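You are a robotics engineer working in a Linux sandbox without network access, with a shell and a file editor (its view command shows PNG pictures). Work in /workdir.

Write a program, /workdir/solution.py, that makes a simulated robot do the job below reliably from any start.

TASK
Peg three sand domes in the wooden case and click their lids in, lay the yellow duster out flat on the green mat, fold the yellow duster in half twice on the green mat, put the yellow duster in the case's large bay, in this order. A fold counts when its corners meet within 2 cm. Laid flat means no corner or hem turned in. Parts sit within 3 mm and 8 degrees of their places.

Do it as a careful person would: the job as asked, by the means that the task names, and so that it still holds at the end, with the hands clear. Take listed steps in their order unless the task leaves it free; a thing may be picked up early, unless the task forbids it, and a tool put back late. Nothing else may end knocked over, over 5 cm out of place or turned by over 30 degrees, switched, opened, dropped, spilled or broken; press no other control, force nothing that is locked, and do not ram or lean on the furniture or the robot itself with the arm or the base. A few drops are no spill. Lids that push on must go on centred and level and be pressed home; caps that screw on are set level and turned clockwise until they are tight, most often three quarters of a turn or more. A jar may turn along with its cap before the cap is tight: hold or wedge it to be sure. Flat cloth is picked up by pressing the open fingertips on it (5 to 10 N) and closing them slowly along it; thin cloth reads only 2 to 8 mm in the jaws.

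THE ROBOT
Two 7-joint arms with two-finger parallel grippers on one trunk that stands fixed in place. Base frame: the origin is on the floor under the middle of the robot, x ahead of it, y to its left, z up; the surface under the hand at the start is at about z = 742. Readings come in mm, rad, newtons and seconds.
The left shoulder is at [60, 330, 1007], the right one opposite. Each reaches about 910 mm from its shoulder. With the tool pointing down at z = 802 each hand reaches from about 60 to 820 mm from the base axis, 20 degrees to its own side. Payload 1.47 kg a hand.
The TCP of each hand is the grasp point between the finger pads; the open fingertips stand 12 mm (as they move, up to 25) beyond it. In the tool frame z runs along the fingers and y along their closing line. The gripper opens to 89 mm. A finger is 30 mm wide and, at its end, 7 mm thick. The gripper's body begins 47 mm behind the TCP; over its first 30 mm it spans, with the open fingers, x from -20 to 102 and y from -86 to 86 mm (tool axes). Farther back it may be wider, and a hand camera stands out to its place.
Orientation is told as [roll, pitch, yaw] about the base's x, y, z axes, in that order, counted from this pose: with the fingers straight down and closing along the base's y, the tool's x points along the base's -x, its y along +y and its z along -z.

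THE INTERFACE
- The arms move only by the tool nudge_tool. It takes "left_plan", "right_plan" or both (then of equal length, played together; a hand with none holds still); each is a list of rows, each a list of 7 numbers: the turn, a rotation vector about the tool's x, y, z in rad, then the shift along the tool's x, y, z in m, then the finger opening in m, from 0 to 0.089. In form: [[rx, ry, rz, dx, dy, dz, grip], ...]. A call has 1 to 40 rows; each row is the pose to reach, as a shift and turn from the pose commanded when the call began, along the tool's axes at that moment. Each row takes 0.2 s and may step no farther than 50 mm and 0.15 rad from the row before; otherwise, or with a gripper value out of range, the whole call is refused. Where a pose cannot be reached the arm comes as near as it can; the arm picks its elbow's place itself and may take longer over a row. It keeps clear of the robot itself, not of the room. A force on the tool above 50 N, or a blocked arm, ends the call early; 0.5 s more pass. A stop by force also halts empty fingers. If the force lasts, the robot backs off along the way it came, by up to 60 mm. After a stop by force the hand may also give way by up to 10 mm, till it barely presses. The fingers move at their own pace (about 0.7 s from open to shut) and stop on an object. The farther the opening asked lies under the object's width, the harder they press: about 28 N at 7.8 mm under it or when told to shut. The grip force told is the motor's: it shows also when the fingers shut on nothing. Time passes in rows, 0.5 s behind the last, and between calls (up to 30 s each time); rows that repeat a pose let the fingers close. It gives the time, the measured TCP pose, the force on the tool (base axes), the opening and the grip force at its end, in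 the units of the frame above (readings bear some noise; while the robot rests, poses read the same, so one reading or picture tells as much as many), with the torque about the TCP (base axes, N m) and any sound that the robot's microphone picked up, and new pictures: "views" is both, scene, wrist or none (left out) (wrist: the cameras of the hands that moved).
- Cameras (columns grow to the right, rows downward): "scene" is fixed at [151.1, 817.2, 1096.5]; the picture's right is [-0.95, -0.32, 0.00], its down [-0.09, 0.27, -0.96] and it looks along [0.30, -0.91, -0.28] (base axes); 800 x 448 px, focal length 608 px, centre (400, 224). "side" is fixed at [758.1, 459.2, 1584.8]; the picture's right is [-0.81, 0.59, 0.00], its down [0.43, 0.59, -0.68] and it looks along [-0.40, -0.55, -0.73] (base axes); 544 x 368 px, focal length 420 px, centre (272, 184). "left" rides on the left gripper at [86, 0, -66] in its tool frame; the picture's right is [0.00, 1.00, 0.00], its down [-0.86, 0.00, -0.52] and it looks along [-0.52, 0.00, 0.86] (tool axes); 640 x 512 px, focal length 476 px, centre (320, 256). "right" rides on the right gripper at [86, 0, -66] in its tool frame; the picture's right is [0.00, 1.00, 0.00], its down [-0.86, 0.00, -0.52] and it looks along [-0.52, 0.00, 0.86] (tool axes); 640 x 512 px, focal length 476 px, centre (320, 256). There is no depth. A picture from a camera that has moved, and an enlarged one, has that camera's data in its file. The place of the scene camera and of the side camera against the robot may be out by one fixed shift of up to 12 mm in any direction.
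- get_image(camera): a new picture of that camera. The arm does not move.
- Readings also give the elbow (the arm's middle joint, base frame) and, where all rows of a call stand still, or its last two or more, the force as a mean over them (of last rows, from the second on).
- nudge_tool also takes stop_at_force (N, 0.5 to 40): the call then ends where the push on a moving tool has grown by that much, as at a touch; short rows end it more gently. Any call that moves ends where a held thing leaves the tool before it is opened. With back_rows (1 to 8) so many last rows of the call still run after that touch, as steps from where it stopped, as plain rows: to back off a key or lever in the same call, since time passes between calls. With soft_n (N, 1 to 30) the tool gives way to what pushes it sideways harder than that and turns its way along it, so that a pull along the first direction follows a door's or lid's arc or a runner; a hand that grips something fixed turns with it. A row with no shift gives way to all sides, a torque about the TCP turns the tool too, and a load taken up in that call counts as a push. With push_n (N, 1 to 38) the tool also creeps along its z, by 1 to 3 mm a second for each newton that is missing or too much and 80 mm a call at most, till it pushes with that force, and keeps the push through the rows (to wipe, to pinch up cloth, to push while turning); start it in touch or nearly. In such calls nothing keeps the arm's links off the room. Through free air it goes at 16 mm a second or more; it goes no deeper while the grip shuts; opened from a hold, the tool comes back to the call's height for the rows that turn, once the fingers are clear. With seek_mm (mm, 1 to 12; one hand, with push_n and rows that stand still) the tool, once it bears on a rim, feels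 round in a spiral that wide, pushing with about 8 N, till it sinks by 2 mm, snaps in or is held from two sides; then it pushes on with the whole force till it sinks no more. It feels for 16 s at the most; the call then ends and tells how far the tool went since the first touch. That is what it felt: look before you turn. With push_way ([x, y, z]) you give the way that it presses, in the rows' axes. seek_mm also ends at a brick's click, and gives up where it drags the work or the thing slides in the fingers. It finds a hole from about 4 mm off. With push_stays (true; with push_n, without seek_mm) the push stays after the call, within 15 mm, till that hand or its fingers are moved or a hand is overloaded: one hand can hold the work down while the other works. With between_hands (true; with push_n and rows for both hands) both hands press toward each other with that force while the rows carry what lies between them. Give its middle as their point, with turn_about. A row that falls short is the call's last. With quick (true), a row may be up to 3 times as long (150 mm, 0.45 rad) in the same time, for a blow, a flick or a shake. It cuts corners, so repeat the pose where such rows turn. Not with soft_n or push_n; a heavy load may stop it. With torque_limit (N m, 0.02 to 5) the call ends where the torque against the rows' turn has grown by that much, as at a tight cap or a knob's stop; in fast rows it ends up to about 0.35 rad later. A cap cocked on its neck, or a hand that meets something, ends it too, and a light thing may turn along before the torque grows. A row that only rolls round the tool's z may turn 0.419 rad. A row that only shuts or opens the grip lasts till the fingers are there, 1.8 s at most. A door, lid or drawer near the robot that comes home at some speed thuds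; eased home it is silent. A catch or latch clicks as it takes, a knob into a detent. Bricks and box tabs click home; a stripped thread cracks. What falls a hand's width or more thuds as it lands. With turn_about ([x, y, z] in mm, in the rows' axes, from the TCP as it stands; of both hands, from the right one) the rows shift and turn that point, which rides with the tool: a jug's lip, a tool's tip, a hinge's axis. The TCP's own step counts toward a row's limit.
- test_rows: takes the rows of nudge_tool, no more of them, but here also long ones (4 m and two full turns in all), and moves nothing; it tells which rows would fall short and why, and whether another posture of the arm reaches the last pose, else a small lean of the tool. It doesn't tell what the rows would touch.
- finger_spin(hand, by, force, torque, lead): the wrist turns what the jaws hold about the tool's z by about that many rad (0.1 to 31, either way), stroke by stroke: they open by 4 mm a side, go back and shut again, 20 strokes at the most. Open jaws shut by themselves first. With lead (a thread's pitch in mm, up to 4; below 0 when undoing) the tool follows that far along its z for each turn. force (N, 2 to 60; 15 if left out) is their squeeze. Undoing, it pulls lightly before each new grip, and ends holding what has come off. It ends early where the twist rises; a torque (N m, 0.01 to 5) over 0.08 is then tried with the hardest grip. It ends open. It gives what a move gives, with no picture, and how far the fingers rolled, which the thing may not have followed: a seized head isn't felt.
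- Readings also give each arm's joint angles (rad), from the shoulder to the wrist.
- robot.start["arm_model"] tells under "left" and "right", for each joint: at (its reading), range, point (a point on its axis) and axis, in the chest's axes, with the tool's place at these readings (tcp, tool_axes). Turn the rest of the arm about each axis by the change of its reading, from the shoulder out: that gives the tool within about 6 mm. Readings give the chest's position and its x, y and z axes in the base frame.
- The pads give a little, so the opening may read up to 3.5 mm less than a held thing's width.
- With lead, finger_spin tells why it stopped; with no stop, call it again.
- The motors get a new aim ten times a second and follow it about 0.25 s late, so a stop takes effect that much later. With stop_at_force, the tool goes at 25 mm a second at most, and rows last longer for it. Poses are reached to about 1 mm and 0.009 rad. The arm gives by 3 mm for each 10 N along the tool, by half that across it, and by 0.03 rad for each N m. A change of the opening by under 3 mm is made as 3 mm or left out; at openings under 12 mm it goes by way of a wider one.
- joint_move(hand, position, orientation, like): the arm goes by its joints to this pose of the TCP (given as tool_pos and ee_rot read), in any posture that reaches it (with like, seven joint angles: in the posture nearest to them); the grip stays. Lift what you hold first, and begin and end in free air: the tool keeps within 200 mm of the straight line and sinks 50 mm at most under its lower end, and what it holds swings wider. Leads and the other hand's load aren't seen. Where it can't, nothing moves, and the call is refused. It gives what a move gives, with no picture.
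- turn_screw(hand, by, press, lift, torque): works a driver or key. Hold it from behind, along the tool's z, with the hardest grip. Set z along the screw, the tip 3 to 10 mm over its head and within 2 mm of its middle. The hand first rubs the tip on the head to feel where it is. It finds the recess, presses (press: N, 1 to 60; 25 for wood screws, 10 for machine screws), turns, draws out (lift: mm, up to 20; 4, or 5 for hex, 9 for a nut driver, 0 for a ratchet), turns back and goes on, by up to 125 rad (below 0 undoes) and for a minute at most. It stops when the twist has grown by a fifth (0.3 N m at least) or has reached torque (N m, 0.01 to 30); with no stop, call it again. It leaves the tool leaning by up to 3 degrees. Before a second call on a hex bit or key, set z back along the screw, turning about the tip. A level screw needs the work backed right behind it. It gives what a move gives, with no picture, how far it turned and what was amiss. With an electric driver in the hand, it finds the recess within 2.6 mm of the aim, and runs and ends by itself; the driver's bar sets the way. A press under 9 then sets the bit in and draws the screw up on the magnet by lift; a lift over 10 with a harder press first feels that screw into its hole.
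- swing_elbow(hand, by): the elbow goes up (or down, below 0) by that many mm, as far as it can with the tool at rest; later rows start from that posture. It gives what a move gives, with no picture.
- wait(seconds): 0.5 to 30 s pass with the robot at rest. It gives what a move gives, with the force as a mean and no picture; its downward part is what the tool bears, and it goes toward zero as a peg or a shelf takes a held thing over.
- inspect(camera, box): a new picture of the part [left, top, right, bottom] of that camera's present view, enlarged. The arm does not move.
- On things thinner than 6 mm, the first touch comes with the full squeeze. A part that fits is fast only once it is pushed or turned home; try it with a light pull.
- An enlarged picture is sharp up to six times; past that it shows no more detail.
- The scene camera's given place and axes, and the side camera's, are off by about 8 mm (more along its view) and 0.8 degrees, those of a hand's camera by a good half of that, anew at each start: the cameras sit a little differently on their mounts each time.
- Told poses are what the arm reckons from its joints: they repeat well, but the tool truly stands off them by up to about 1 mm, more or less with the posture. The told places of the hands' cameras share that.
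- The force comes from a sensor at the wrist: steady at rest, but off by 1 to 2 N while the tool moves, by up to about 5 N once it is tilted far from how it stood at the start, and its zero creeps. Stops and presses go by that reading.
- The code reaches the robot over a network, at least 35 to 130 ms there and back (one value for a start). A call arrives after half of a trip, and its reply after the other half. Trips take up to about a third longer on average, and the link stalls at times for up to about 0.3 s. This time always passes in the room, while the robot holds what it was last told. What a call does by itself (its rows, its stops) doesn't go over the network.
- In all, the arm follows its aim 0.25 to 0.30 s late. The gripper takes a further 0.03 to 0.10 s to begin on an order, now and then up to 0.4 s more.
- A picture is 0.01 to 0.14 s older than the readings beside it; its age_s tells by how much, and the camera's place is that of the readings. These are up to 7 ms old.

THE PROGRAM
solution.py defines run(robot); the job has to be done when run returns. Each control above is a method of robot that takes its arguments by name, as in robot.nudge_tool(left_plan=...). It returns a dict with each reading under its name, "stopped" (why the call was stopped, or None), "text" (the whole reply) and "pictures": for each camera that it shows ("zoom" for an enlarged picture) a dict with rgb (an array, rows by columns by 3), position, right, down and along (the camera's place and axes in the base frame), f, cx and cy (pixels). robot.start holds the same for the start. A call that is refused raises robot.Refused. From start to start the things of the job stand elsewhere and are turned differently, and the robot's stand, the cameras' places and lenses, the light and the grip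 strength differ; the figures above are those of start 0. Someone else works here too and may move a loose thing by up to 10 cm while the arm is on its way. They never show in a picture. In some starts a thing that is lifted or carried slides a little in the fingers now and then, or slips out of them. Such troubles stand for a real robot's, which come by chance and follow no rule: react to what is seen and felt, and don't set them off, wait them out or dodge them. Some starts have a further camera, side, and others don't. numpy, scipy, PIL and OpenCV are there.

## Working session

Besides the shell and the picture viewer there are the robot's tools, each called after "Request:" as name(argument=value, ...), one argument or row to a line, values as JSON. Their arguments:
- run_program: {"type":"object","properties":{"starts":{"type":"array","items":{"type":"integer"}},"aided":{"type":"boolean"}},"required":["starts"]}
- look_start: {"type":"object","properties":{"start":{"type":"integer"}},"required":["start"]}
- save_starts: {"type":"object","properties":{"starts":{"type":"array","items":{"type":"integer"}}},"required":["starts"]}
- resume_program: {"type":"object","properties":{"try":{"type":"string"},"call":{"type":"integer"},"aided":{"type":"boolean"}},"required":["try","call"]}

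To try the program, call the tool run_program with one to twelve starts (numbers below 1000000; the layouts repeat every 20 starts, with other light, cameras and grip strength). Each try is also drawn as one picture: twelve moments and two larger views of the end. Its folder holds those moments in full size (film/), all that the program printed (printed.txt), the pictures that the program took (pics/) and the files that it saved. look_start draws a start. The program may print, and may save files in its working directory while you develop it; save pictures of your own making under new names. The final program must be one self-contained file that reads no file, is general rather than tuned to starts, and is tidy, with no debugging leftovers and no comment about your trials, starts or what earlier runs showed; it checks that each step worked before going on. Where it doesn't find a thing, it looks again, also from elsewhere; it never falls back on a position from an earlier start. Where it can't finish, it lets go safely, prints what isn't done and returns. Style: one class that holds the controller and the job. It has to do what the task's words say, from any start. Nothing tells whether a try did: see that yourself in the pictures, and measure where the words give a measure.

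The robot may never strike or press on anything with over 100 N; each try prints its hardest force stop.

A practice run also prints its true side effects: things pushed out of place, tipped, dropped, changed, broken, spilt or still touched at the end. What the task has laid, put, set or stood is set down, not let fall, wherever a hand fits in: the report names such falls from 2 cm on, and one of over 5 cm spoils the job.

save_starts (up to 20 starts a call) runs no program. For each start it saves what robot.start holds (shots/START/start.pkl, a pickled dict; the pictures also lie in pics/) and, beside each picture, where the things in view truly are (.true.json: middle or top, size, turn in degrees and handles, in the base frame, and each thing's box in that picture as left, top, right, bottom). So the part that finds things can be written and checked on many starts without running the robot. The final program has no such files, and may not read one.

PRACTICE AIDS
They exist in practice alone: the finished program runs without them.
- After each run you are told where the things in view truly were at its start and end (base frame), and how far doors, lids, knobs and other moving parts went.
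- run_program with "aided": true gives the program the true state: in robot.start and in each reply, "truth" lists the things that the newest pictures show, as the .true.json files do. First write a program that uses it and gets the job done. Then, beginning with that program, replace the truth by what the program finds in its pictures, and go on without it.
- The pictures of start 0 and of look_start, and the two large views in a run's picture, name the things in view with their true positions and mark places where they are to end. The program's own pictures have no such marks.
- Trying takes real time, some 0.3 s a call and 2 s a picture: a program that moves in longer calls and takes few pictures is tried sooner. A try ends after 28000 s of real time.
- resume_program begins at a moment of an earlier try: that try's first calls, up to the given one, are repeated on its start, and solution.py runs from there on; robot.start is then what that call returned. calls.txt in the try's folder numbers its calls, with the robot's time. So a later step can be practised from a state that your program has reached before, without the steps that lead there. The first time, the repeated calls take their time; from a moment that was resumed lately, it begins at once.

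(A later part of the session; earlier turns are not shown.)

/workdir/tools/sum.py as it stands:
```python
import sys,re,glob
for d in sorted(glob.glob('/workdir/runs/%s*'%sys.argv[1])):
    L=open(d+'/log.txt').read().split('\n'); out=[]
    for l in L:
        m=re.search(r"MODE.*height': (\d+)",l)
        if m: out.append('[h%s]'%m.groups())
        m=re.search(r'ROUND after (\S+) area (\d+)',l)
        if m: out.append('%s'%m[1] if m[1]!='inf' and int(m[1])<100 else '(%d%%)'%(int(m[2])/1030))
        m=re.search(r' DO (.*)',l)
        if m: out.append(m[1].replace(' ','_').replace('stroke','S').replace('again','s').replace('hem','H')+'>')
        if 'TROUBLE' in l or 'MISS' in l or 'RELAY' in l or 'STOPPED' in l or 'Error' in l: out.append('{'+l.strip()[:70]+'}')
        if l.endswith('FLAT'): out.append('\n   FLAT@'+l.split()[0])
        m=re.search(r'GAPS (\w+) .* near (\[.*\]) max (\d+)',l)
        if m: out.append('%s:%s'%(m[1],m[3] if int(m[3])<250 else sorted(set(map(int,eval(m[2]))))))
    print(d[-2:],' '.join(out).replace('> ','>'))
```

Request:
run_program(
  starts=[80,82,83,85,86,89,91,93,94,95,97,98],
  aided=true,
)

```text
start 80: the program ran to its end; ended at 822 s after 459 calls; force stops 1, the hardest at 50 N; side effects: none; picture: runs/045_start80/film.png
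truly, at the start (base frame, mm): collared sand dome middle [306.0, 269.0, 768.0], turned -93.0 degrees; collared sand dome middle [374.0, 266.0, 768.0], turned -93.0 degrees; collared sand dome middle [450.0, 255.0, 768.0], turned -39.0 degrees; cast lid middle [303.0, 211.0, 756.0], turned -93.0 degrees; cast lid middle [246.0, 292.0, 748.0], turned -35.0 degrees; cast lid middle [448.0, 198.0, 756.0], turned -23.0 degrees; yellow duster middle [467.0, -279.0, 761.0], its own corners [[425.0, -302.0, 743.0], [341.0, -322.0, 744.0], [506.0, -220.0, 775.0], [587.0, -269.0, 743.0]], 21% lying open; green mat top [591.0, 10.0, 742.0], turned -90.0 degrees; case's large bay top [427.0, 50.0, 748.0], turned -90.0 degrees; wooden case middle [390.0, 50.0, 754.0], turned -90.0 degrees; dome board middle [372.0, 242.0, 746.0], turned -93.0 degrees
truly, at the end (base frame, mm): collared sand dome middle [306.0, 269.0, 768.0], turned -93.0 degrees; collared sand dome middle [374.0, 266.0, 768.0], turned -93.0 degrees; collared sand dome middle [450.0, 255.0, 768.0], turned -39.0 degrees; cast lid middle [303.0, 211.0, 756.0], turned -93.0 degrees; cast lid middle [246.0, 292.0, 748.0], turned -35.0 degrees; cast lid middle [448.0, 198.0, 756.0], turned -23.0 degrees; yellow duster middle [487.0, -266.0, 745.0], its own corners [[621.0, -162.0, 746.0], [339.0, -232.0, 743.0], [318.0, -224.0, 754.0], [620.0, -168.0, 747.0]], 49% lying open; green mat top [591.0, 10.0, 742.0], turned -90.0 degrees; case's large bay top [427.0, 50.0, 748.0], turned -90.0 degrees; dome board middle [372.0, 242.0, 746.0], turned -93.0 degrees; wooden case middle [390.0, 50.0, 754.0], turned -90.0 degrees
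real 2528

start 82: the program ran to its end; ended at 830 s after 456 calls; force stops 2, the hardest at 50 N; side effects: duster is still touched; picture: runs/045_start82/film.png
truly, at the start (base frame, mm): collared sand dome middle [260.0, 416.0, 765.0], turned 168.0 degrees; collared sand dome middle [332.0, 307.0, 768.0], turned 1.0 degrees; collared sand dome middle [414.0, 415.0, 766.0], turned -168.0 degrees; cast lid middle [261.0, 273.0, 748.0], turned 48.0 degrees; cast lid middle [337.0, 418.0, 748.0], turned -129.0 degrees; cast lid middle [398.0, 358.0, 756.0], turned 4.0 degrees; yellow duster middle [512.0, -210.0, 762.0], its own corners [[482.0, -251.0, 743.0], [385.0, -237.0, 751.0], [594.0, -178.0, 758.0], [651.0, -201.0, 743.0]], 25% lying open; green mat top [591.0, 110.0, 742.0], turned -90.0 degrees; case's large bay top [427.0, 150.0, 748.0], turned -90.0 degrees; folded red t-shirt middle [340.0, 863.0, 771.0], turned 1.0 degrees; folded red t-shirt middle [347.0, 873.0, 750.0], turned -1.0 degrees; dome board middle [355.0, 350.0, 746.0], turned -90.0 degrees; wooden case middle [390.0, 150.0, 754.0], turned -90.0 degrees
truly, at the end (base frame, mm): collared sand dome middle [260.0, 416.0, 765.0], turned 168.0 degrees; collared sand dome middle [332.0, 307.0, 768.0], turned 1.0 degrees; collared sand dome middle [414.0, 415.0, 766.0], turned -168.0 degrees; cast lid middle [261.0, 273.0, 748.0], turned 48.0 degrees; cast lid middle [337.0, 418.0, 748.0], turned -129.0 degrees; cast lid middle [398.0, 358.0, 756.0], turned 4.0 degrees; yellow duster middle [590.0, -214.0, 744.0], its own corners [[643.0, -48.0, 751.0], [685.0, -340.0, 755.0], [465.0, -396.0, 744.0], [421.0, -99.0, 755.0]], 83% lying open; green mat top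 [591.0, 110.0, 742.0], turned -90.0 degrees; case's large bay top [427.0, 150.0, 748.0], turned -90.0 degrees; wooden case middle [390.0, 150.0, 754.0], turned -90.0 degrees
real 2757

start 83: the program ran to its end; ended at 729 s after 404 calls; force stops 2, the hardest at 50 N; side effects: none; picture: runs/045_start83/film.png
truly, at the start (base frame, mm): collared sand dome middle [300.0, 387.0, 768.0], turned -23.0 degrees; collared sand dome middle [461.0, 329.0, 768.0], turned 34.0 degrees; collared sand dome middle [462.0, 416.0, 765.0], turned -151.0 degrees; cast lid middle [333.0, 292.0, 756.0], turned 151.0 degrees; cast lid middle [381.0, 327.0, 756.0], turned 108.0 degrees; cast lid middle [244.0, 340.0, 748.0], turned 178.0 degrees; yellow duster middle [509.0, -168.0, 767.0], its own corners [[488.0, -177.0, 743.0], [392.0, -188.0, 764.0], [631.0, -206.0, 763.0], [620.0, -197.0, 743.0]], 22% lying open; green mat top [592.0, 110.0, 742.0], turned -90.0 degrees; case's large bay top [427.0, 150.0, 748.0], turned -90.0 degrees; wooden case middle [390.0, 150.0, 754.0], turned -90.0 degrees; dome board middle [376.0, 345.0, 746.0], turned -88.0 degrees
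truly, at the end (base frame, mm): collared sand dome middle [300.0, 387.0, 768.0], turned -23.0 degrees; collared sand dome middle [461.0, 329.0, 768.0], turned 34.0 degrees; collared sand dome middle [462.0, 416.0, 765.0], turned -151.0 degrees; cast lid middle [333.0, 292.0, 756.0], turned 151.0 degrees; cast lid middle [381.0, 327.0, 756.0], turned 108.0 degrees; cast lid middle [244.0, 340.0, 748.0], turned 178.0 degrees; yellow duster middle [556.0, -195.0, 746.0], its own corners [[396.0, -127.0, 743.0], [397.0, -131.0, 757.0], [703.0, -111.0, 749.0], [709.0, -114.0, 743.0]], 47% lying open; green mat top [592.0, 110.0, 742.0], turned -90.0 degrees; case's large bay top [427.0, 150.0, 748.0], turned -90.0 degrees; dome board middle [376.0, 345.0, 746.0], turned -88.0 degrees; wooden case middle [390.0, 150.0, 754.0], turned -90.0 degrees
real 2325

start 85: the program ran to its end; ended at 831 s after 466 calls; force stops 0; side effects: duster is still touched; picture: runs/045_start85/film.png
truly, at the start (base frame, mm): collared sand dome middle [361.0, 405.0, 768.0], turned 87.0 degrees; collared sand dome middle [435.0, 383.0, 768.0], turned -93.0 degrees; collared sand dome middle [551.0, 392.0, 765.0], turned -152.0 degrees; cast lid middle [428.0, 290.0, 748.0], turned -68.0 degrees; cast lid middle [481.0, 289.0, 748.0], turned -16.0 degrees; cast lid middle [552.0, 339.0, 748.0], turned 91.0 degrees; yellow duster middle [568.0, -235.0, 763.0], its own corners [[549.0, -263.0, 743.0], [436.0, -246.0, 748.0], [679.0, -235.0, 760.0], [686.0, -261.0, 744.0]], 24% lying open; green mat top [691.0, 110.0, 742.0], turned -90.0 degrees; case's large bay top [527.0, 150.0, 748.0], turned -90.0 degrees; wooden case middle [490.0, 150.0, 754.0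], turned -90.0 degrees; dome board middle [432.0, 392.0, 746.0], turned -107.0 degrees
truly, at the end (base frame, mm): collared sand dome middle [361.0, 405.0, 768.0], turned 87.0 degrees; collared sand dome middle [435.0, 383.0, 768.0], turned -93.0 degrees; collared sand dome middle [551.0, 392.0, 765.0], turned -152.0 degrees; cast lid middle [428.0, 290.0, 748.0], turned -68.0 degrees; cast lid middle [481.0, 289.0, 748.0], turned -16.0 degrees; cast lid middle [552.0, 339.0, 748.0], turned 91.0 degrees; yellow duster middle [570.0, -163.0, 748.0], its own corners [[725.0, -83.0, 747.0], [723.0, -80.0, 743.0], [404.0, -108.0, 779.0], [411.0, -111.0, 779.0]], 48% lying open; green mat top [691.0, 110.0, 742.0], turned -90.0 degrees; case's large bay top [527.0, 150.0, 748.0], turned -90.0 degrees; wooden case middle [490.0, 150.0, 754.0], turned -90.0 degrees
real 2573

start 86: the program ran to its end; ended at 832 s after 431 calls; force stops 1, the hardest at 50 N; side effects: duster is still touched; picture: runs/045_start86/film.png
truly, at the start (base frame, mm): collared sand dome middle [291.0, 217.0, 765.0], turned -77.0 degrees; collared sand dome middle [404.0, 271.0, 765.0], turned -145.0 degrees; collared sand dome middle [472.0, 227.0, 768.0], turned -88.0 degrees; cast lid middle [310.0, 173.0, 756.0], turned 99.0 degrees; cast lid middle [364.0, 158.0, 756.0], turned 11.0 degrees; cast lid middle [473.0, 169.0, 756.0], turned -38.0 degrees; yellow duster middle [587.0, -358.0, 763.0], its own corners [[587.0, -390.0, 743.0], [489.0, -436.0, 747.0], [576.0, -362.0, 795.0], [721.0, -345.0, 743.0]], 26% lying open; green mat top [642.0, -40.0, 742.0], turned -90.0 degrees; case's large bay top [477.0, 0.0, 748.0], turned -90.0 degrees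; wooden case middle [440.0, 0.0, 754.0], turned -90.0 degrees; dome board middle [404.0, 201.0, 746.0], turned -88.0 degrees
truly, at the end (base frame, mm): collared sand dome middle [291.0, 217.0, 765.0], turned -77.0 degrees; collared sand dome middle [404.0, 271.0, 765.0], turned -145.0 degrees; collared sand dome middle [472.0, 227.0, 768.0], turned -88.0 degrees; cast lid middle [310.0, 173.0, 756.0], turned 99.0 degrees; cast lid middle [364.0, 158.0, 756.0], turned 11.0 degrees; cast lid middle [473.0, 169.0, 756.0], turned -38.0 degrees; yellow duster middle [457.0, -351.0, 746.0], its own corners [[597.0, -522.0, 753.0], [292.0, -499.0, 743.0], [369.0, -273.0, 743.0], [597.0, -203.0, 749.0]], 83% lying open; green mat top [642.0, -40.0, 742.0], turned -90.0 degrees; case's large bay top [477.0, 0.0, 748.0], turned -90.0 degrees; wooden case middle [440.0, 0.0, 754.0], turned -90.0 degrees
real 2937

start 89: the program ran to its end; ended at 834 s after 445 calls; force stops 0; side effects: none; picture: runs/045_start89/film.png
truly, at the start (base frame, mm): collared sand dome middle [247.0, 399.0, 765.0], turned -72.0 degrees; collared sand dome middle [387.0, 418.0, 765.0], turned 94.0 degrees; collared sand dome middle [452.0, 333.0, 768.0], turned 135.0 degrees; cast lid middle [241.0, 308.0, 748.0], turned -22.0 degrees; cast lid middle [382.0, 355.0, 756.0], turned -175.0 degrees; cast lid middle [305.0, 360.0, 756.0], turned -171.0 degrees; yellow duster middle [525.0, -189.0, 764.0], its own corners [[491.0, -193.0, 743.0], [405.0, -155.0, 761.0], [576.0, -141.0, 785.0], [635.0, -256.0, 743.0]], 25% lying open; green mat top [591.0, 110.0, 742.0], turned -90.0 degrees; case's large bay top [427.0, 150.0, 748.0], turned -90.0 degrees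; dome board middle [355.0, 350.0, 746.0], turned -90.0 degrees; wooden case middle [390.0, 150.0, 754.0], turned -90.0 degrees
truly, at the end (base frame, mm): collared sand dome middle [247.0, 399.0, 765.0], turned -72.0 degrees; collared sand dome middle [387.0, 418.0, 765.0], turned 94.0 degrees; collared sand dome middle [452.0, 333.0, 768.0], turned 135.0 degrees; cast lid middle [241.0, 308.0, 748.0], turned -22.0 degrees; cast lid middle [382.0, 355.0, 756.0], turned -175.0 degrees; cast lid middle [305.0, 360.0, 756.0], turned -171.0 degrees; yellow duster middle [473.0, -186.0, 746.0], its own corners [[571.0, -14.0, 743.0], [381.0, -64.0, 763.0], [405.0, -355.0, 743.0], [603.0, -339.0, 743.0]], 74% lying open; green mat top [591.0, 110.0, 742.0], turned -90.0 degrees; case's large bay top [427.0, 150.0, 748.0], turned -90.0 degrees; dome board middle [355.0, 350.0, 746.0], turned -90.0 degrees; wooden case middle [390.0, 150.0, 754.0], turned -90.0 degrees
real 2586

start 91: the program ran to its end; ended at 832 s after 439 calls; force stops 1, the hardest at 50 N; side effects: duster is still touched; picture: runs/045_start91/film.png
truly, at the start (base frame, mm): collared sand dome middle [433.0, 450.0, 765.0], turned 34.0 degrees; collared sand dome middle [548.0, 441.0, 768.0], turned -93.0 degrees; collared sand dome middle [615.0, 465.0, 768.0], turned 93.0 degrees; cast lid middle [524.0, 385.0, 756.0], turned 25.0 degrees; cast lid middle [542.0, 339.0, 748.0], turned -48.0 degrees; cast lid middle [438.0, 399.0, 749.0], turned 108.0 degrees; yellow duster middle [601.0, -155.0, 763.0], its own corners [[566.0, -184.0, 743.0], [510.0, -121.0, 755.0], [673.0, -129.0, 764.0], [690.0, -229.0, 743.0]], 21% lying open; green mat top [741.0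, 160.0, 742.0], turned -90.0 degrees; case's large bay top [577.0, 200.0, 748.0], turned -90.0 degrees; wooden case middle [540.0, 200.0, 754.0], turned -90.0 degrees; dome board middle [546.0, 417.0, 746.0], turned -93.0 degrees
truly, at the end (base frame, mm): collared sand dome middle [433.0, 450.0, 765.0], turned 34.0 degrees; collared sand dome middle [548.0, 441.0, 768.0], turned -93.0 degrees; collared sand dome middle [615.0, 465.0, 768.0], turned 93.0 degrees; cast lid middle [524.0, 385.0, 756.0], turned 25.0 degrees; cast lid middle [542.0, 339.0, 748.0], turned -48.0 degrees; cast lid middle [438.0, 399.0, 749.0], turned 108.0 degrees; yellow duster middle [491.0, -148.0, 748.0], its own corners [[454.0, -275.0, 762.0], [629.0, -295.0, 743.0], [608.0, -33.0, 756.0], [456.0, -22.0, 747.0]], 55% lying open; green mat top [741.0, 160.0, 742.0], turned -90.0 degrees; case's large bay top [577.0, 200.0, 748.0], turned -90.0 degrees; wooden case middle [540.0, 200.0, 754.0], turned -90.0 degrees
real 2296

start 93: the program ran to its end; ended at 832 s after 460 calls; force stops 1, the hardest at 50 N; side effects: none; picture: runs/045_start93/film.png
truly, at the start (base frame, mm): collared sand dome middle [369.0, 291.0, 768.0], turned 6.0 degrees; collared sand dome middle [368.0, 217.0, 768.0], turned -101.0 degrees; collared sand dome middle [553.0, 291.0, 768.0], turned 117.0 degrees; cast lid middle [561.0, 212.0, 749.0], turned 26.0 degrees; cast lid middle [471.0, 174.0, 748.0], turned -125.0 degrees; cast lid middle [434.0, 319.0, 748.0], turned 56.0 degrees; yellow duster middle [544.0, -340.0, 763.0], its own corners [[526.0, -365.0, 743.0], [427.0, -418.0, 757.0], [511.0, -357.0, 796.0], [676.0, -335.0, 744.0]], 28% lying open; green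 mat top [691.0, 10.0, 742.0], turned -90.0 degrees; case's large bay top [527.0, 50.0, 748.0], turned -90.0 degrees; wooden case middle [490.0, 50.0, 754.0], turned -90.0 degrees; dome board middle [455.0, 250.0, 746.0], turned -90.0 degrees
truly, at the end (base frame, mm): collared sand dome middle [369.0, 291.0, 768.0], turned 6.0 degrees; collared sand dome middle [368.0, 217.0, 768.0], turned -101.0 degrees; collared sand dome middle [553.0, 291.0, 768.0], turned 117.0 degrees; cast lid middle [561.0, 212.0, 749.0], turned 26.0 degrees; cast lid middle [471.0, 174.0, 748.0], turned -125.0 degrees; cast lid middle [434.0, 319.0, 748.0], turned 56.0 degrees; yellow duster middle [478.0, -215.0, 748.0], its own corners [[567.0, -302.0, 750.0], [406.0, -244.0, 745.0], [556.0, -298.0, 745.0], [544.0, -282.0, 743.0]], 26% lying open; green mat top [691.0, 10.0, 742.0], turned -90.0 degrees; case's large bay top [527.0, 50.0, 748.0], turned -90.0 degrees; dome board middle [455.0, 250.0, 746.0], turned -90.0 degrees; wooden case middle [490.0, 50.0, 754.0], turned -90.0 degrees
real 2462

start 94: the program ran to its end; ended at 830 s after 442 calls; force stops 0; side effects: duster is still touched; picture: runs/045_start94/film.png
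truly, at the start (base frame, mm): collared sand dome middle [322.0, 415.0, 768.0], turned 32.0 degrees; collared sand dome middle [407.0, 455.0, 768.0], turned -103.0 degrees; collared sand dome middle [477.0, 461.0, 768.0], turned -165.0 degrees; cast lid middle [353.0, 362.0, 756.0], turned -76.0 degrees; cast lid middle [437.0, 394.0, 756.0], turned -95.0 degrees; cast lid middle [384.0, 370.0, 756.0], turned 140.0 degrees; yellow duster middle [510.0, -151.0, 764.0], its own corners [[468.0, -159.0, 743.0], [391.0, -103.0, 759.0], [561.0, -107.0, 791.0], [617.0, -221.0, 743.0]], 20% lying open; green mat top [642.0, 160.0, 742.0], turned -90.0 degrees; case's large bay top [477.0, 200.0, 748.0], turned -90.0 degrees; wooden case middle [440.0, 200.0, 754.0], turned -90.0 degrees; dome board middle [411.0, 412.0, 746.0], turned -76.0 degrees
truly, at the end (base frame, mm): collared sand dome middle [322.0, 415.0, 768.0], turned 32.0 degrees; collared sand dome middle [407.0, 455.0, 768.0], turned -103.0 degrees; collared sand dome middle [477.0, 461.0, 768.0], turned -165.0 degrees; cast lid middle [353.0, 362.0, 756.0], turned -76.0 degrees; cast lid middle [437.0, 394.0, 756.0], turned -95.0 degrees; cast lid middle [384.0, 370.0, 756.0], turned 140.0 degrees; yellow duster middle [602.0, -154.0, 745.0], its own corners [[718.0, -351.0, 744.0], [769.0, -60.0, 743.0], [467.0, 26.0, 748.0], [498.0, -273.0, 749.0]], 87% lying open; green mat top [642.0, 160.0, 742.0], turned -90.0 degrees; case's large bay top [477.0, 200.0, 748.0], turned -90.0 degrees; wooden case middle [440.0, 200.0, 754.0], turned -90.0 degrees
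real 2679

start 95: the program ran to its end; ended at 751 s after 429 calls; force stops 0; side effects: none; picture: runs/045_start95/film.png
truly, at the start (base frame, mm): collared sand dome middle [395.0, 416.0, 766.0], turned 166.0 degrees; collared sand dome middle [481.0, 464.0, 766.0], turned 143.0 degrees; collared sand dome middle [575.0, 468.0, 765.0], turned -86.0 degrees; cast lid middle [458.0, 404.0, 756.0], turned 141.0 degrees; cast lid middle [447.0, 355.0, 756.0], turned 84.0 degrees; cast lid middle [511.0, 337.0, 748.0], turned -168.0 degrees; yellow duster middle [564.0, -160.0, 766.0], its own corners [[537.0, -170.0, 743.0], [448.0, -146.0, 765.0], [583.0, -103.0, 779.0], [711.0, -194.0, 743.0]], 23% lying open; green mat top [741.0, 160.0, 742.0], turned -90.0 degrees; case's large bay top [577.0, 200.0, 748.0], turned -90.0 degrees; wooden case middle [540.0, 200.0, 754.0], turned -90.0 degrees; dome board middle [505.0, 400.0, 746.0], turned -90.0 degrees
truly, at the end (base frame, mm): collared sand dome middle [395.0, 416.0, 766.0], turned 166.0 degrees; collared sand dome middle [481.0, 464.0, 766.0], turned 143.0 degrees; collared sand dome middle [575.0, 468.0, 765.0], turned -86.0 degrees; cast lid middle [458.0, 404.0, 756.0], turned 141.0 degrees; cast lid middle [447.0, 355.0, 756.0], turned 84.0 degrees; cast lid middle [511.0, 337.0, 748.0], turned -168.0 degrees; yellow duster middle [601.0, -123.0, 745.0], its own corners [[762.0, -42.0, 743.0], [751.0, -42.0, 743.0], [426.0, -62.0, 745.0], [432.0, -57.0, 743.0]], 50% lying open; green mat top [741.0, 160.0, 742.0], turned -90.0 degrees; case's large bay top [577.0, 200.0, 748.0], turned -90.0 degrees; dome board middle [505.0, 400.0, 746.0], turned -90.0 degrees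; wooden case middle [540.0, 200.0, 754.0], turned -90.0 degrees
real 2172

start 97: the program ran to its end; ended at 830 s after 478 calls; force stops 1, the hardest at 50 N; side effects: duster is still touched; picture: runs/045_start97/film.png
truly, at the start (base frame, mm): collared sand dome middle [401.0, 206.0, 768.0], turned -102.0 degrees; collared sand dome middle [411.0, 279.0, 768.0], turned -171.0 degrees; collared sand dome middle [523.0, 274.0, 768.0], turned -90.0 degrees; cast lid middle [342.0, 291.0, 748.0], turned 9.0 degrees; cast lid middle [463.0, 187.0, 749.0], turned 22.0 degrees; cast lid middle [578.0, 213.0, 748.0], turned 147.0 degrees; yellow duster middle [635.0, -267.0, 762.0], its own corners [[630.0, -280.0, 743.0], [534.0, -301.0, 754.0], [596.0, -285.0, 786.0], [775.0, -266.0, 743.0]], 26% lying open; green mat top [691.0, 10.0, 742.0], turned -90.0 degrees; case's large bay top [527.0, 50.0, 748.0], turned -90.0 degrees; dome board middle [455.0, 250.0, 746.0], turned -90.0 degrees; wooden case middle [490.0, 50.0, 754.0], turned -90.0 degrees
truly, at the end (base frame, mm): collared sand dome middle [401.0, 206.0, 768.0], turned -102.0 degrees; collared sand dome middle [411.0, 279.0, 768.0], turned -171.0 degrees; collared sand dome middle [523.0, 274.0, 768.0], turned -90.0 degrees; cast lid middle [342.0, 291.0, 748.0], turned 9.0 degrees; cast lid middle [578.0, 213.0, 748.0], turned 147.0 degrees; yellow duster middle [518.0, -273.0, 748.0], its own corners [[368.0, -217.0, 766.0], [656.0, -188.0, 756.0], [658.0, -192.0, 744.0], [367.0, -216.0, 762.0]], 46% lying open; green mat top [691.0, 10.0, 742.0], turned -90.0 degrees; case's large bay top [527.0, 50.0, 748.0], turned -90.0 degrees; wooden case middle [490.0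, 50.0, 754.0], turned -90.0 degrees
real 2555

start 98: the program ran to its end; ended at 831 s after 463 calls; force stops 0; side effects: duster is still touched; picture: runs/045_start98/film.png
truly, at the start (base frame, mm): collared sand dome middle [399.0, 457.0, 765.0], turned -59.0 degrees; collared sand dome middle [609.0, 467.0, 765.0], turned -2.0 degrees; collared sand dome middle [622.0, 389.0, 765.0], turned -3.0 degrees; cast lid middle [505.0, 428.0, 756.0], turned -121.0 degrees; cast lid middle [411.0, 362.0, 756.0], turned 144.0 degrees; cast lid middle [529.0, 362.0, 756.0], turned 41.0 degrees; yellow duster middle [659.0, -152.0, 763.0], its own corners [[630.0, -165.0, 743.0], [532.0, -184.0, 762.0], [629.0, -158.0, 798.0], [791.0, -128.0, 743.0]], 24% lying open; green mat top [741.0, 160.0, 742.0], turned -90.0 degrees; case's large bay top [577.0, 200.0, 748.0], turned -90.0 degrees; wooden case middle [540.0, 200.0, 754.0], turned -90.0 degrees; dome board middle [508.0, 406.0, 746.0], turned -94.0 degrees
truly, at the end (base frame, mm): collared sand dome middle [399.0, 457.0, 765.0], turned -59.0 degrees; collared sand dome middle [609.0, 467.0, 765.0], turned -2.0 degrees; collared sand dome middle [622.0, 389.0, 765.0], turned -3.0 degrees; cast lid middle [505.0, 428.0, 756.0], turned -121.0 degrees; cast lid middle [411.0, 362.0, 756.0], turned 144.0 degrees; cast lid middle [529.0, 362.0, 756.0], turned 41.0 degrees; yellow duster middle [588.0, 27.0, 888.0], its own corners [[416.0, 20.0, 752.0], [467.0, 66.0, 997.0], [710.0, 62.0, 1020.0], [744.0, -10.0, 745.0]], 23% lying open; green mat top [741.0, 160.0, 742.0], turned -90.0 degrees; case's large bay top [577.0, 200.0, 748.0], turned -90.0 degrees; wooden case middle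 [540.0, 200.0, 754.0], turned -90.0 degrees
real 2451
```

```bash
cd /workdir; cp -r src src_045; python3 tools/sum.py 045
```

```text
80 [h90] (21%) one>(35%) ends>(55%) H+1>68 H-1>17 1>4 nearer>4 
   FLAT@192.3 released:[7] fold1:[6, 8] {264.5 STOPPED stopped in row 3 (left hand): the held thing left the to} {264.5 TROUBLE! stopped in row 3 (left hand): the held thing left the t} [h60] (49%) one>{281.6 MISS ['right'] {'right': array(0.)}} (35%) ends>{320.9 MISS ['left'] {'left': array(1.2), 'right': array(9.3)}} (64%) H+1>46 H-1>57 1>36 S>3 
   FLAT@461.2 released:[7, 12] fold1:[2, 7] {558.8 TROUBLE! a hand fell short of its aim} [h90] (24%) one>(30%) ends>(40%) H+1>65 H-1>{683.6 STOPPED stopped in row 16 (left hand): the held thing left the t} {683.6 TROUBLE stopped in row 16 (left hand): the held thing left the t} 12 H+1>8 
   FLAT@724.1 released:[16, 18] fold1:[6, 21] {812.7 STOPPED stopped in row 9 (right hand): the force on the tool pas} {812.7 TROUBLE! stopped in row 9 (right hand): the force on the tool pa}
82 [h90] (25%) one>(27%) ends>(46%) H+1>45 H-1>22 1>5 nearer>3 
   FLAT@207.6 released:[4, 7] fold1:[5, 15] {296.8 STOPPED stopped in row 9 (right hand): the force on the tool pas} {296.8 TROUBLE! stopped in row 9 (right hand): the force on the tool pa} [h60] (48%) one>(39%) ends>(45%) H-1>{392.0 MISS ['left'] {'left': array(7.7), 'right': array(2.1)}} (65%) H+1>7 
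   FLAT@466.0 released:[5, 10] fold1:[10, 13] {551.2 STOPPED stopped in row 7 (right hand): the force on the tool pas} {551.2 TROUBLE! stopped in row 7 (right hand): the force on the tool pa} [h90] (44%) one>(34%) ends>(46%) H+1>75 H-1>28 1>12 S>14 -1>12 H+1>13 H+1_over>53 {if r['t'] >self.mode.get('limit', 1e9): raise KeyError('time limit')} {KeyError: 'time limit'}
83 [h60] (22%) one>(31%) ends>(63%) H+1>20 H-1>5 
   FLAT@167.4 released:[3, 11] fold1:[3, 5] {256.6 STOPPED stopped in row 10 (right hand): the force on the tool pa} {256.6 TROUBLE! stopped in row 10 (right hand): the force on the tool p} [h90] (48%) one>{277.5 MISS ['right'] {'right': array(0.)}} (35%) ends>(37%) H+1>{350.5 MISS ['left'] {'left': array(0.), 'right': array(2.4)}} 42 H-1>46 1>28 S>32 H+1_over>53 S>44 s>22 s>9 1>5 nearer>5 
   FLAT@591.7 released:[12, 18] fold1:[4, 7] fold1:[4, 9] {718.6 STOPPED stopped in row 2 (right hand): the force on the tool pas} {718.6 TROUBLE! stopped in row 2 (right hand): the force on the tool pa}
85 [h90] (23%) one>(33%) ends>(51%) H+1>19 H-1>{145.7 MISS ['right'] {'left': array(2.3), 'right': array(1.6)}} {158.3 MISS ['right'] {'right': array(0.)}} 32 1>11 S>10 -1>10 H-1_over>56 S>55 1>35 H+1>11 
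   FLAT@354.1 {376.1 RELAY} {386.6 RELAY} {397.2 RELAY} {397.2 TROUBLE! the lower corners do not lie out} [h60] (51%) one>(37%) ends>(50%) H+1>22 H-1>14 1>12 S>12 -1>12 H+1_over>57 S>52 s>36 s>35 1>33 H-1>7 
   FLAT@754.6 released:[10, 12] fold1:[6, 12] {if r['t'] >self.mode.get('limit', 1e9): raise KeyError('time limit')} {KeyError: 'time limit'}
86 [h90] (26%) one>(43%) ends>(50%) H+1>76 H-1>{156.8 STOPPED stopped in row 1 (left hand): the held thing left the to} {156.8 TROUBLE the duster slipped} (18%) one>(27%) one>(33%) ends>(48%) H+1>39 H+1>5 
   FLAT@319.4 released:[7, 44] fold1:[2, 38] fold1:[5, 20] {437.5 STOPPED stopped in row 4 (right hand): the force on the tool pas} {437.5 TROUBLE! stopped in row 4 (right hand): the force on the tool pa} [h60] (47%) one>{457.0 MISS ['right'] {'right': array(0.)}} (29%) ends>(31%) H+1>(38%) H-1>(41%) one>(44%) ends>91 H-1>{660.8 STOPPED stopped in row 11 (left hand): the held thing left the t} {660.8 TROUBLE stopped in row 11 (left hand): the held thing left the t} 84 one>(37%) ends>(46%) H+1>(61%) H+1>(70%) H-1>{if r['t'] >self.mode.get('limit', 1e9): raise KeyError('time limit')} {KeyError: 'time limit'}
89 [h90] (24%) one>(37%) ends>(54%) H-1>{131.2 MISS ['right'] {'left': array(2.3), 'right': array(3.5)}} {149.8 MISS ['right'] {'right': array(4.3)}} (49%) H+1>23 H-1>15 1>11 S>12 -1>6 
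   FLAT@299.5 released:[6] fold1:[4, 5] {367.2 TROUBLE! a hand fell short of its aim} [h60] (50%) one>{384.4 MISS ['right'] {'right': array(1.2)}} {398.9 MISS ['right'] {'right': array(0.)}} (32%) ends>(48%) H+1>{474.2 MISS ['left'] {'left': array(0.), 'right': array(2.3)}} 36 H-1>32 1>26 {565.8 TROUBLE a hand fell short of its aim} 33 H-1_over>74 H-1>52 1>34 S>51 H+1>15 H-1>21 1>19 S>34 H-1_over>{if r['t'] >self.mode.get('limit', 1e9): raise KeyError('time limit')} {KeyError: 'time limit'}
91 [h60] (20%) one>(36%) ends>(47%) H+1>62 H-1>27 1>32 S>8 s>29 H+1>33 H+1_over>88 H-1>17 1>5 nearer>5 
   FLAT@429.6 {441.4 MISS ['right'] {'left': array(2.7), 'right': array(1.5)}} {447.9 TROUBLE! a pinch missed} [h90] 7 
   FLAT@454.3 released:[3, 10] fold1:[15, 29] {543.0 STOPPED stopped in row 9 (left hand): the force on the tool pass} {543.0 TROUBLE! stopped in row 9 (left hand): the force on the tool pas} [h60] {545.4 TROUBLE a hand fell short of its aim} (48%) one>(34%) ends>(57%) H-1>(60%) H+1>13 H-1>24 1>26 S>29 H-1_over>{813.8 MISS ['right'] {'left': array(2.4), 'right': array(0.)}} {if r['t'] >self.mode.get('limit', 1e9): raise KeyError('time limit')} {KeyError: 'time limit'}
93 [h60] (28%) one>{56.0 MISS ['right'] {'right': array(1.7)}} {69.2 MISS ['right'] {'right': array(0.)}} (34%) ends>(53%) H+1>11 H-1>22 1>5 nearer>4 
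   FLAT@226.9 released:[7, 11] fold1:[12, 13] {312.4 STOPPED stopped in row 10 (right hand): the force on the tool pa} {312.4 TROUBLE! stopped in row 10 (right hand): the force on the tool p} [h90] (50%) one>(37%) ends>(38%) H+1>31 H-1>21 1>14 S>12 -1>11 H-1_over>71 H+1>11 H-1>10 1>9 S>5 nearer>4 
   FLAT@674.2 released:[9, 17] fold1:[8, 22] freed:175 raw:175 slid:173 ironed:178 ironed:171 {if r['t'] >self.mode.get('limit', 1e9): raise KeyError('time limit')} {KeyError: 'time limit'}
94 [h90] (20%) one>(35%) ends>(62%) H+1>19 H-1>23 1>24 S>28 H-1_over>54 S>41 s>18 s>8 
   FLAT@336.8 {359.5 RELAY} {369.9 RELAY} {379.8 RELAY} {379.8 TROUBLE! the lower corners do not lie out} [h60] (45%) one>{402.4 MISS ['right'] {'right': array(1.3)}} (42%) ends>(41%) H+1>(42%) H+1>(38%) one>(27%) ends>(38%) H+1>16 H-1>12 1>12 S>11 -1>14 H-1_over>52 S>58 1>43 H+1>{if r['t'] >self.mode.get('limit', 1e9): raise KeyError('time limit')} {KeyError: 'time limit'}
95 [h60] (22%) one>(30%) ends>(51%) H+1>17 H-1>6 
   FLAT@177.2 released:[2, 18] fold1:[2, 8] freed:36 raw:36 slid:30 ironed:13 ironed:14 fold2:14 leg:36 leg:41 leg:48 leg:45 freed:43 bay:43 [h90] (28%) one>(35%) ends>(60%) H+1>13 H-1>17 1>5 nearer>4 
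   FLAT@602.7 {615.9 STOPPED stopped in row 2 (left hand): the held thing left the to} {616.8 MISS ['left'] {'left': array(0.), 'right': array(2.3)}} {623.2 TROUBLE! a pinch missed} [h60] 9 H-1>5 
   FLAT@668.3 released:[5, 10] fold1:[8, 11] {745.9 TROUBLE! a hand fell short of its aim}
97 [h90] (25%) one>(44%) ends>(55%) H+1>7 
   FLAT@150.6 released:[3, 8] fold1:[2, 7] {236.4 STOPPED stopped in row 8 (right hand): the force on the tool pas} {236.4 TROUBLE! stopped in row 8 (right hand): the force on the tool pa} [h60] (49%) one>(36%) ends>(52%) H+1>67 H-1>21 1>20 S>14 s>49 H-1>17 1>15 S>11 s>12 -1>10 H+1>13 H+1_over>51 S>39 s>17 s>13 1>9 nearer>6 
   FLAT@738.4 released:[7, 13] fold1:[5, 13] {if r['t'] >self.mode.get('limit', 1e9): raise KeyError('time limit')} {KeyError: 'time limit'}
98 [h60] (23%) one>{45.9 MISS ['right'] {'right': array(0.8)}} (30%) ends>(45%) H+1>(56%) H-1>66 H+1>57 H-1>13 1>6 nearer>3 
   FLAT@291.4 released:[3, 5] fold1:[3, 5] {359.9 TROUBLE! a hand fell short of its aim} [h90] (49%) one>(39%) ends>{412.1 MISS ['right'] {'left': array(2.7), 'right': array(0.)}} (38%) H+1>12 H-1>7 
   FLAT@511.1 released:[5, 7] fold1:[3, 6] {586.9 TROUBLE! a hand fell short of its aim} [h60] (48%) one>(36%) ends>(60%) H+1>{675.2 MISS ['left'] {'left': array(0.), 'right': array(2.3)}} 12 H-1>10 1>10 S>6 nearer>6 
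   FLAT@792.7 {815.8 RELAY} {827.4 RELAY} {if r['t'] >self.mode.get('limit', 1e9): raise KeyError('time limit')} {KeyError: 'time limit'}
```

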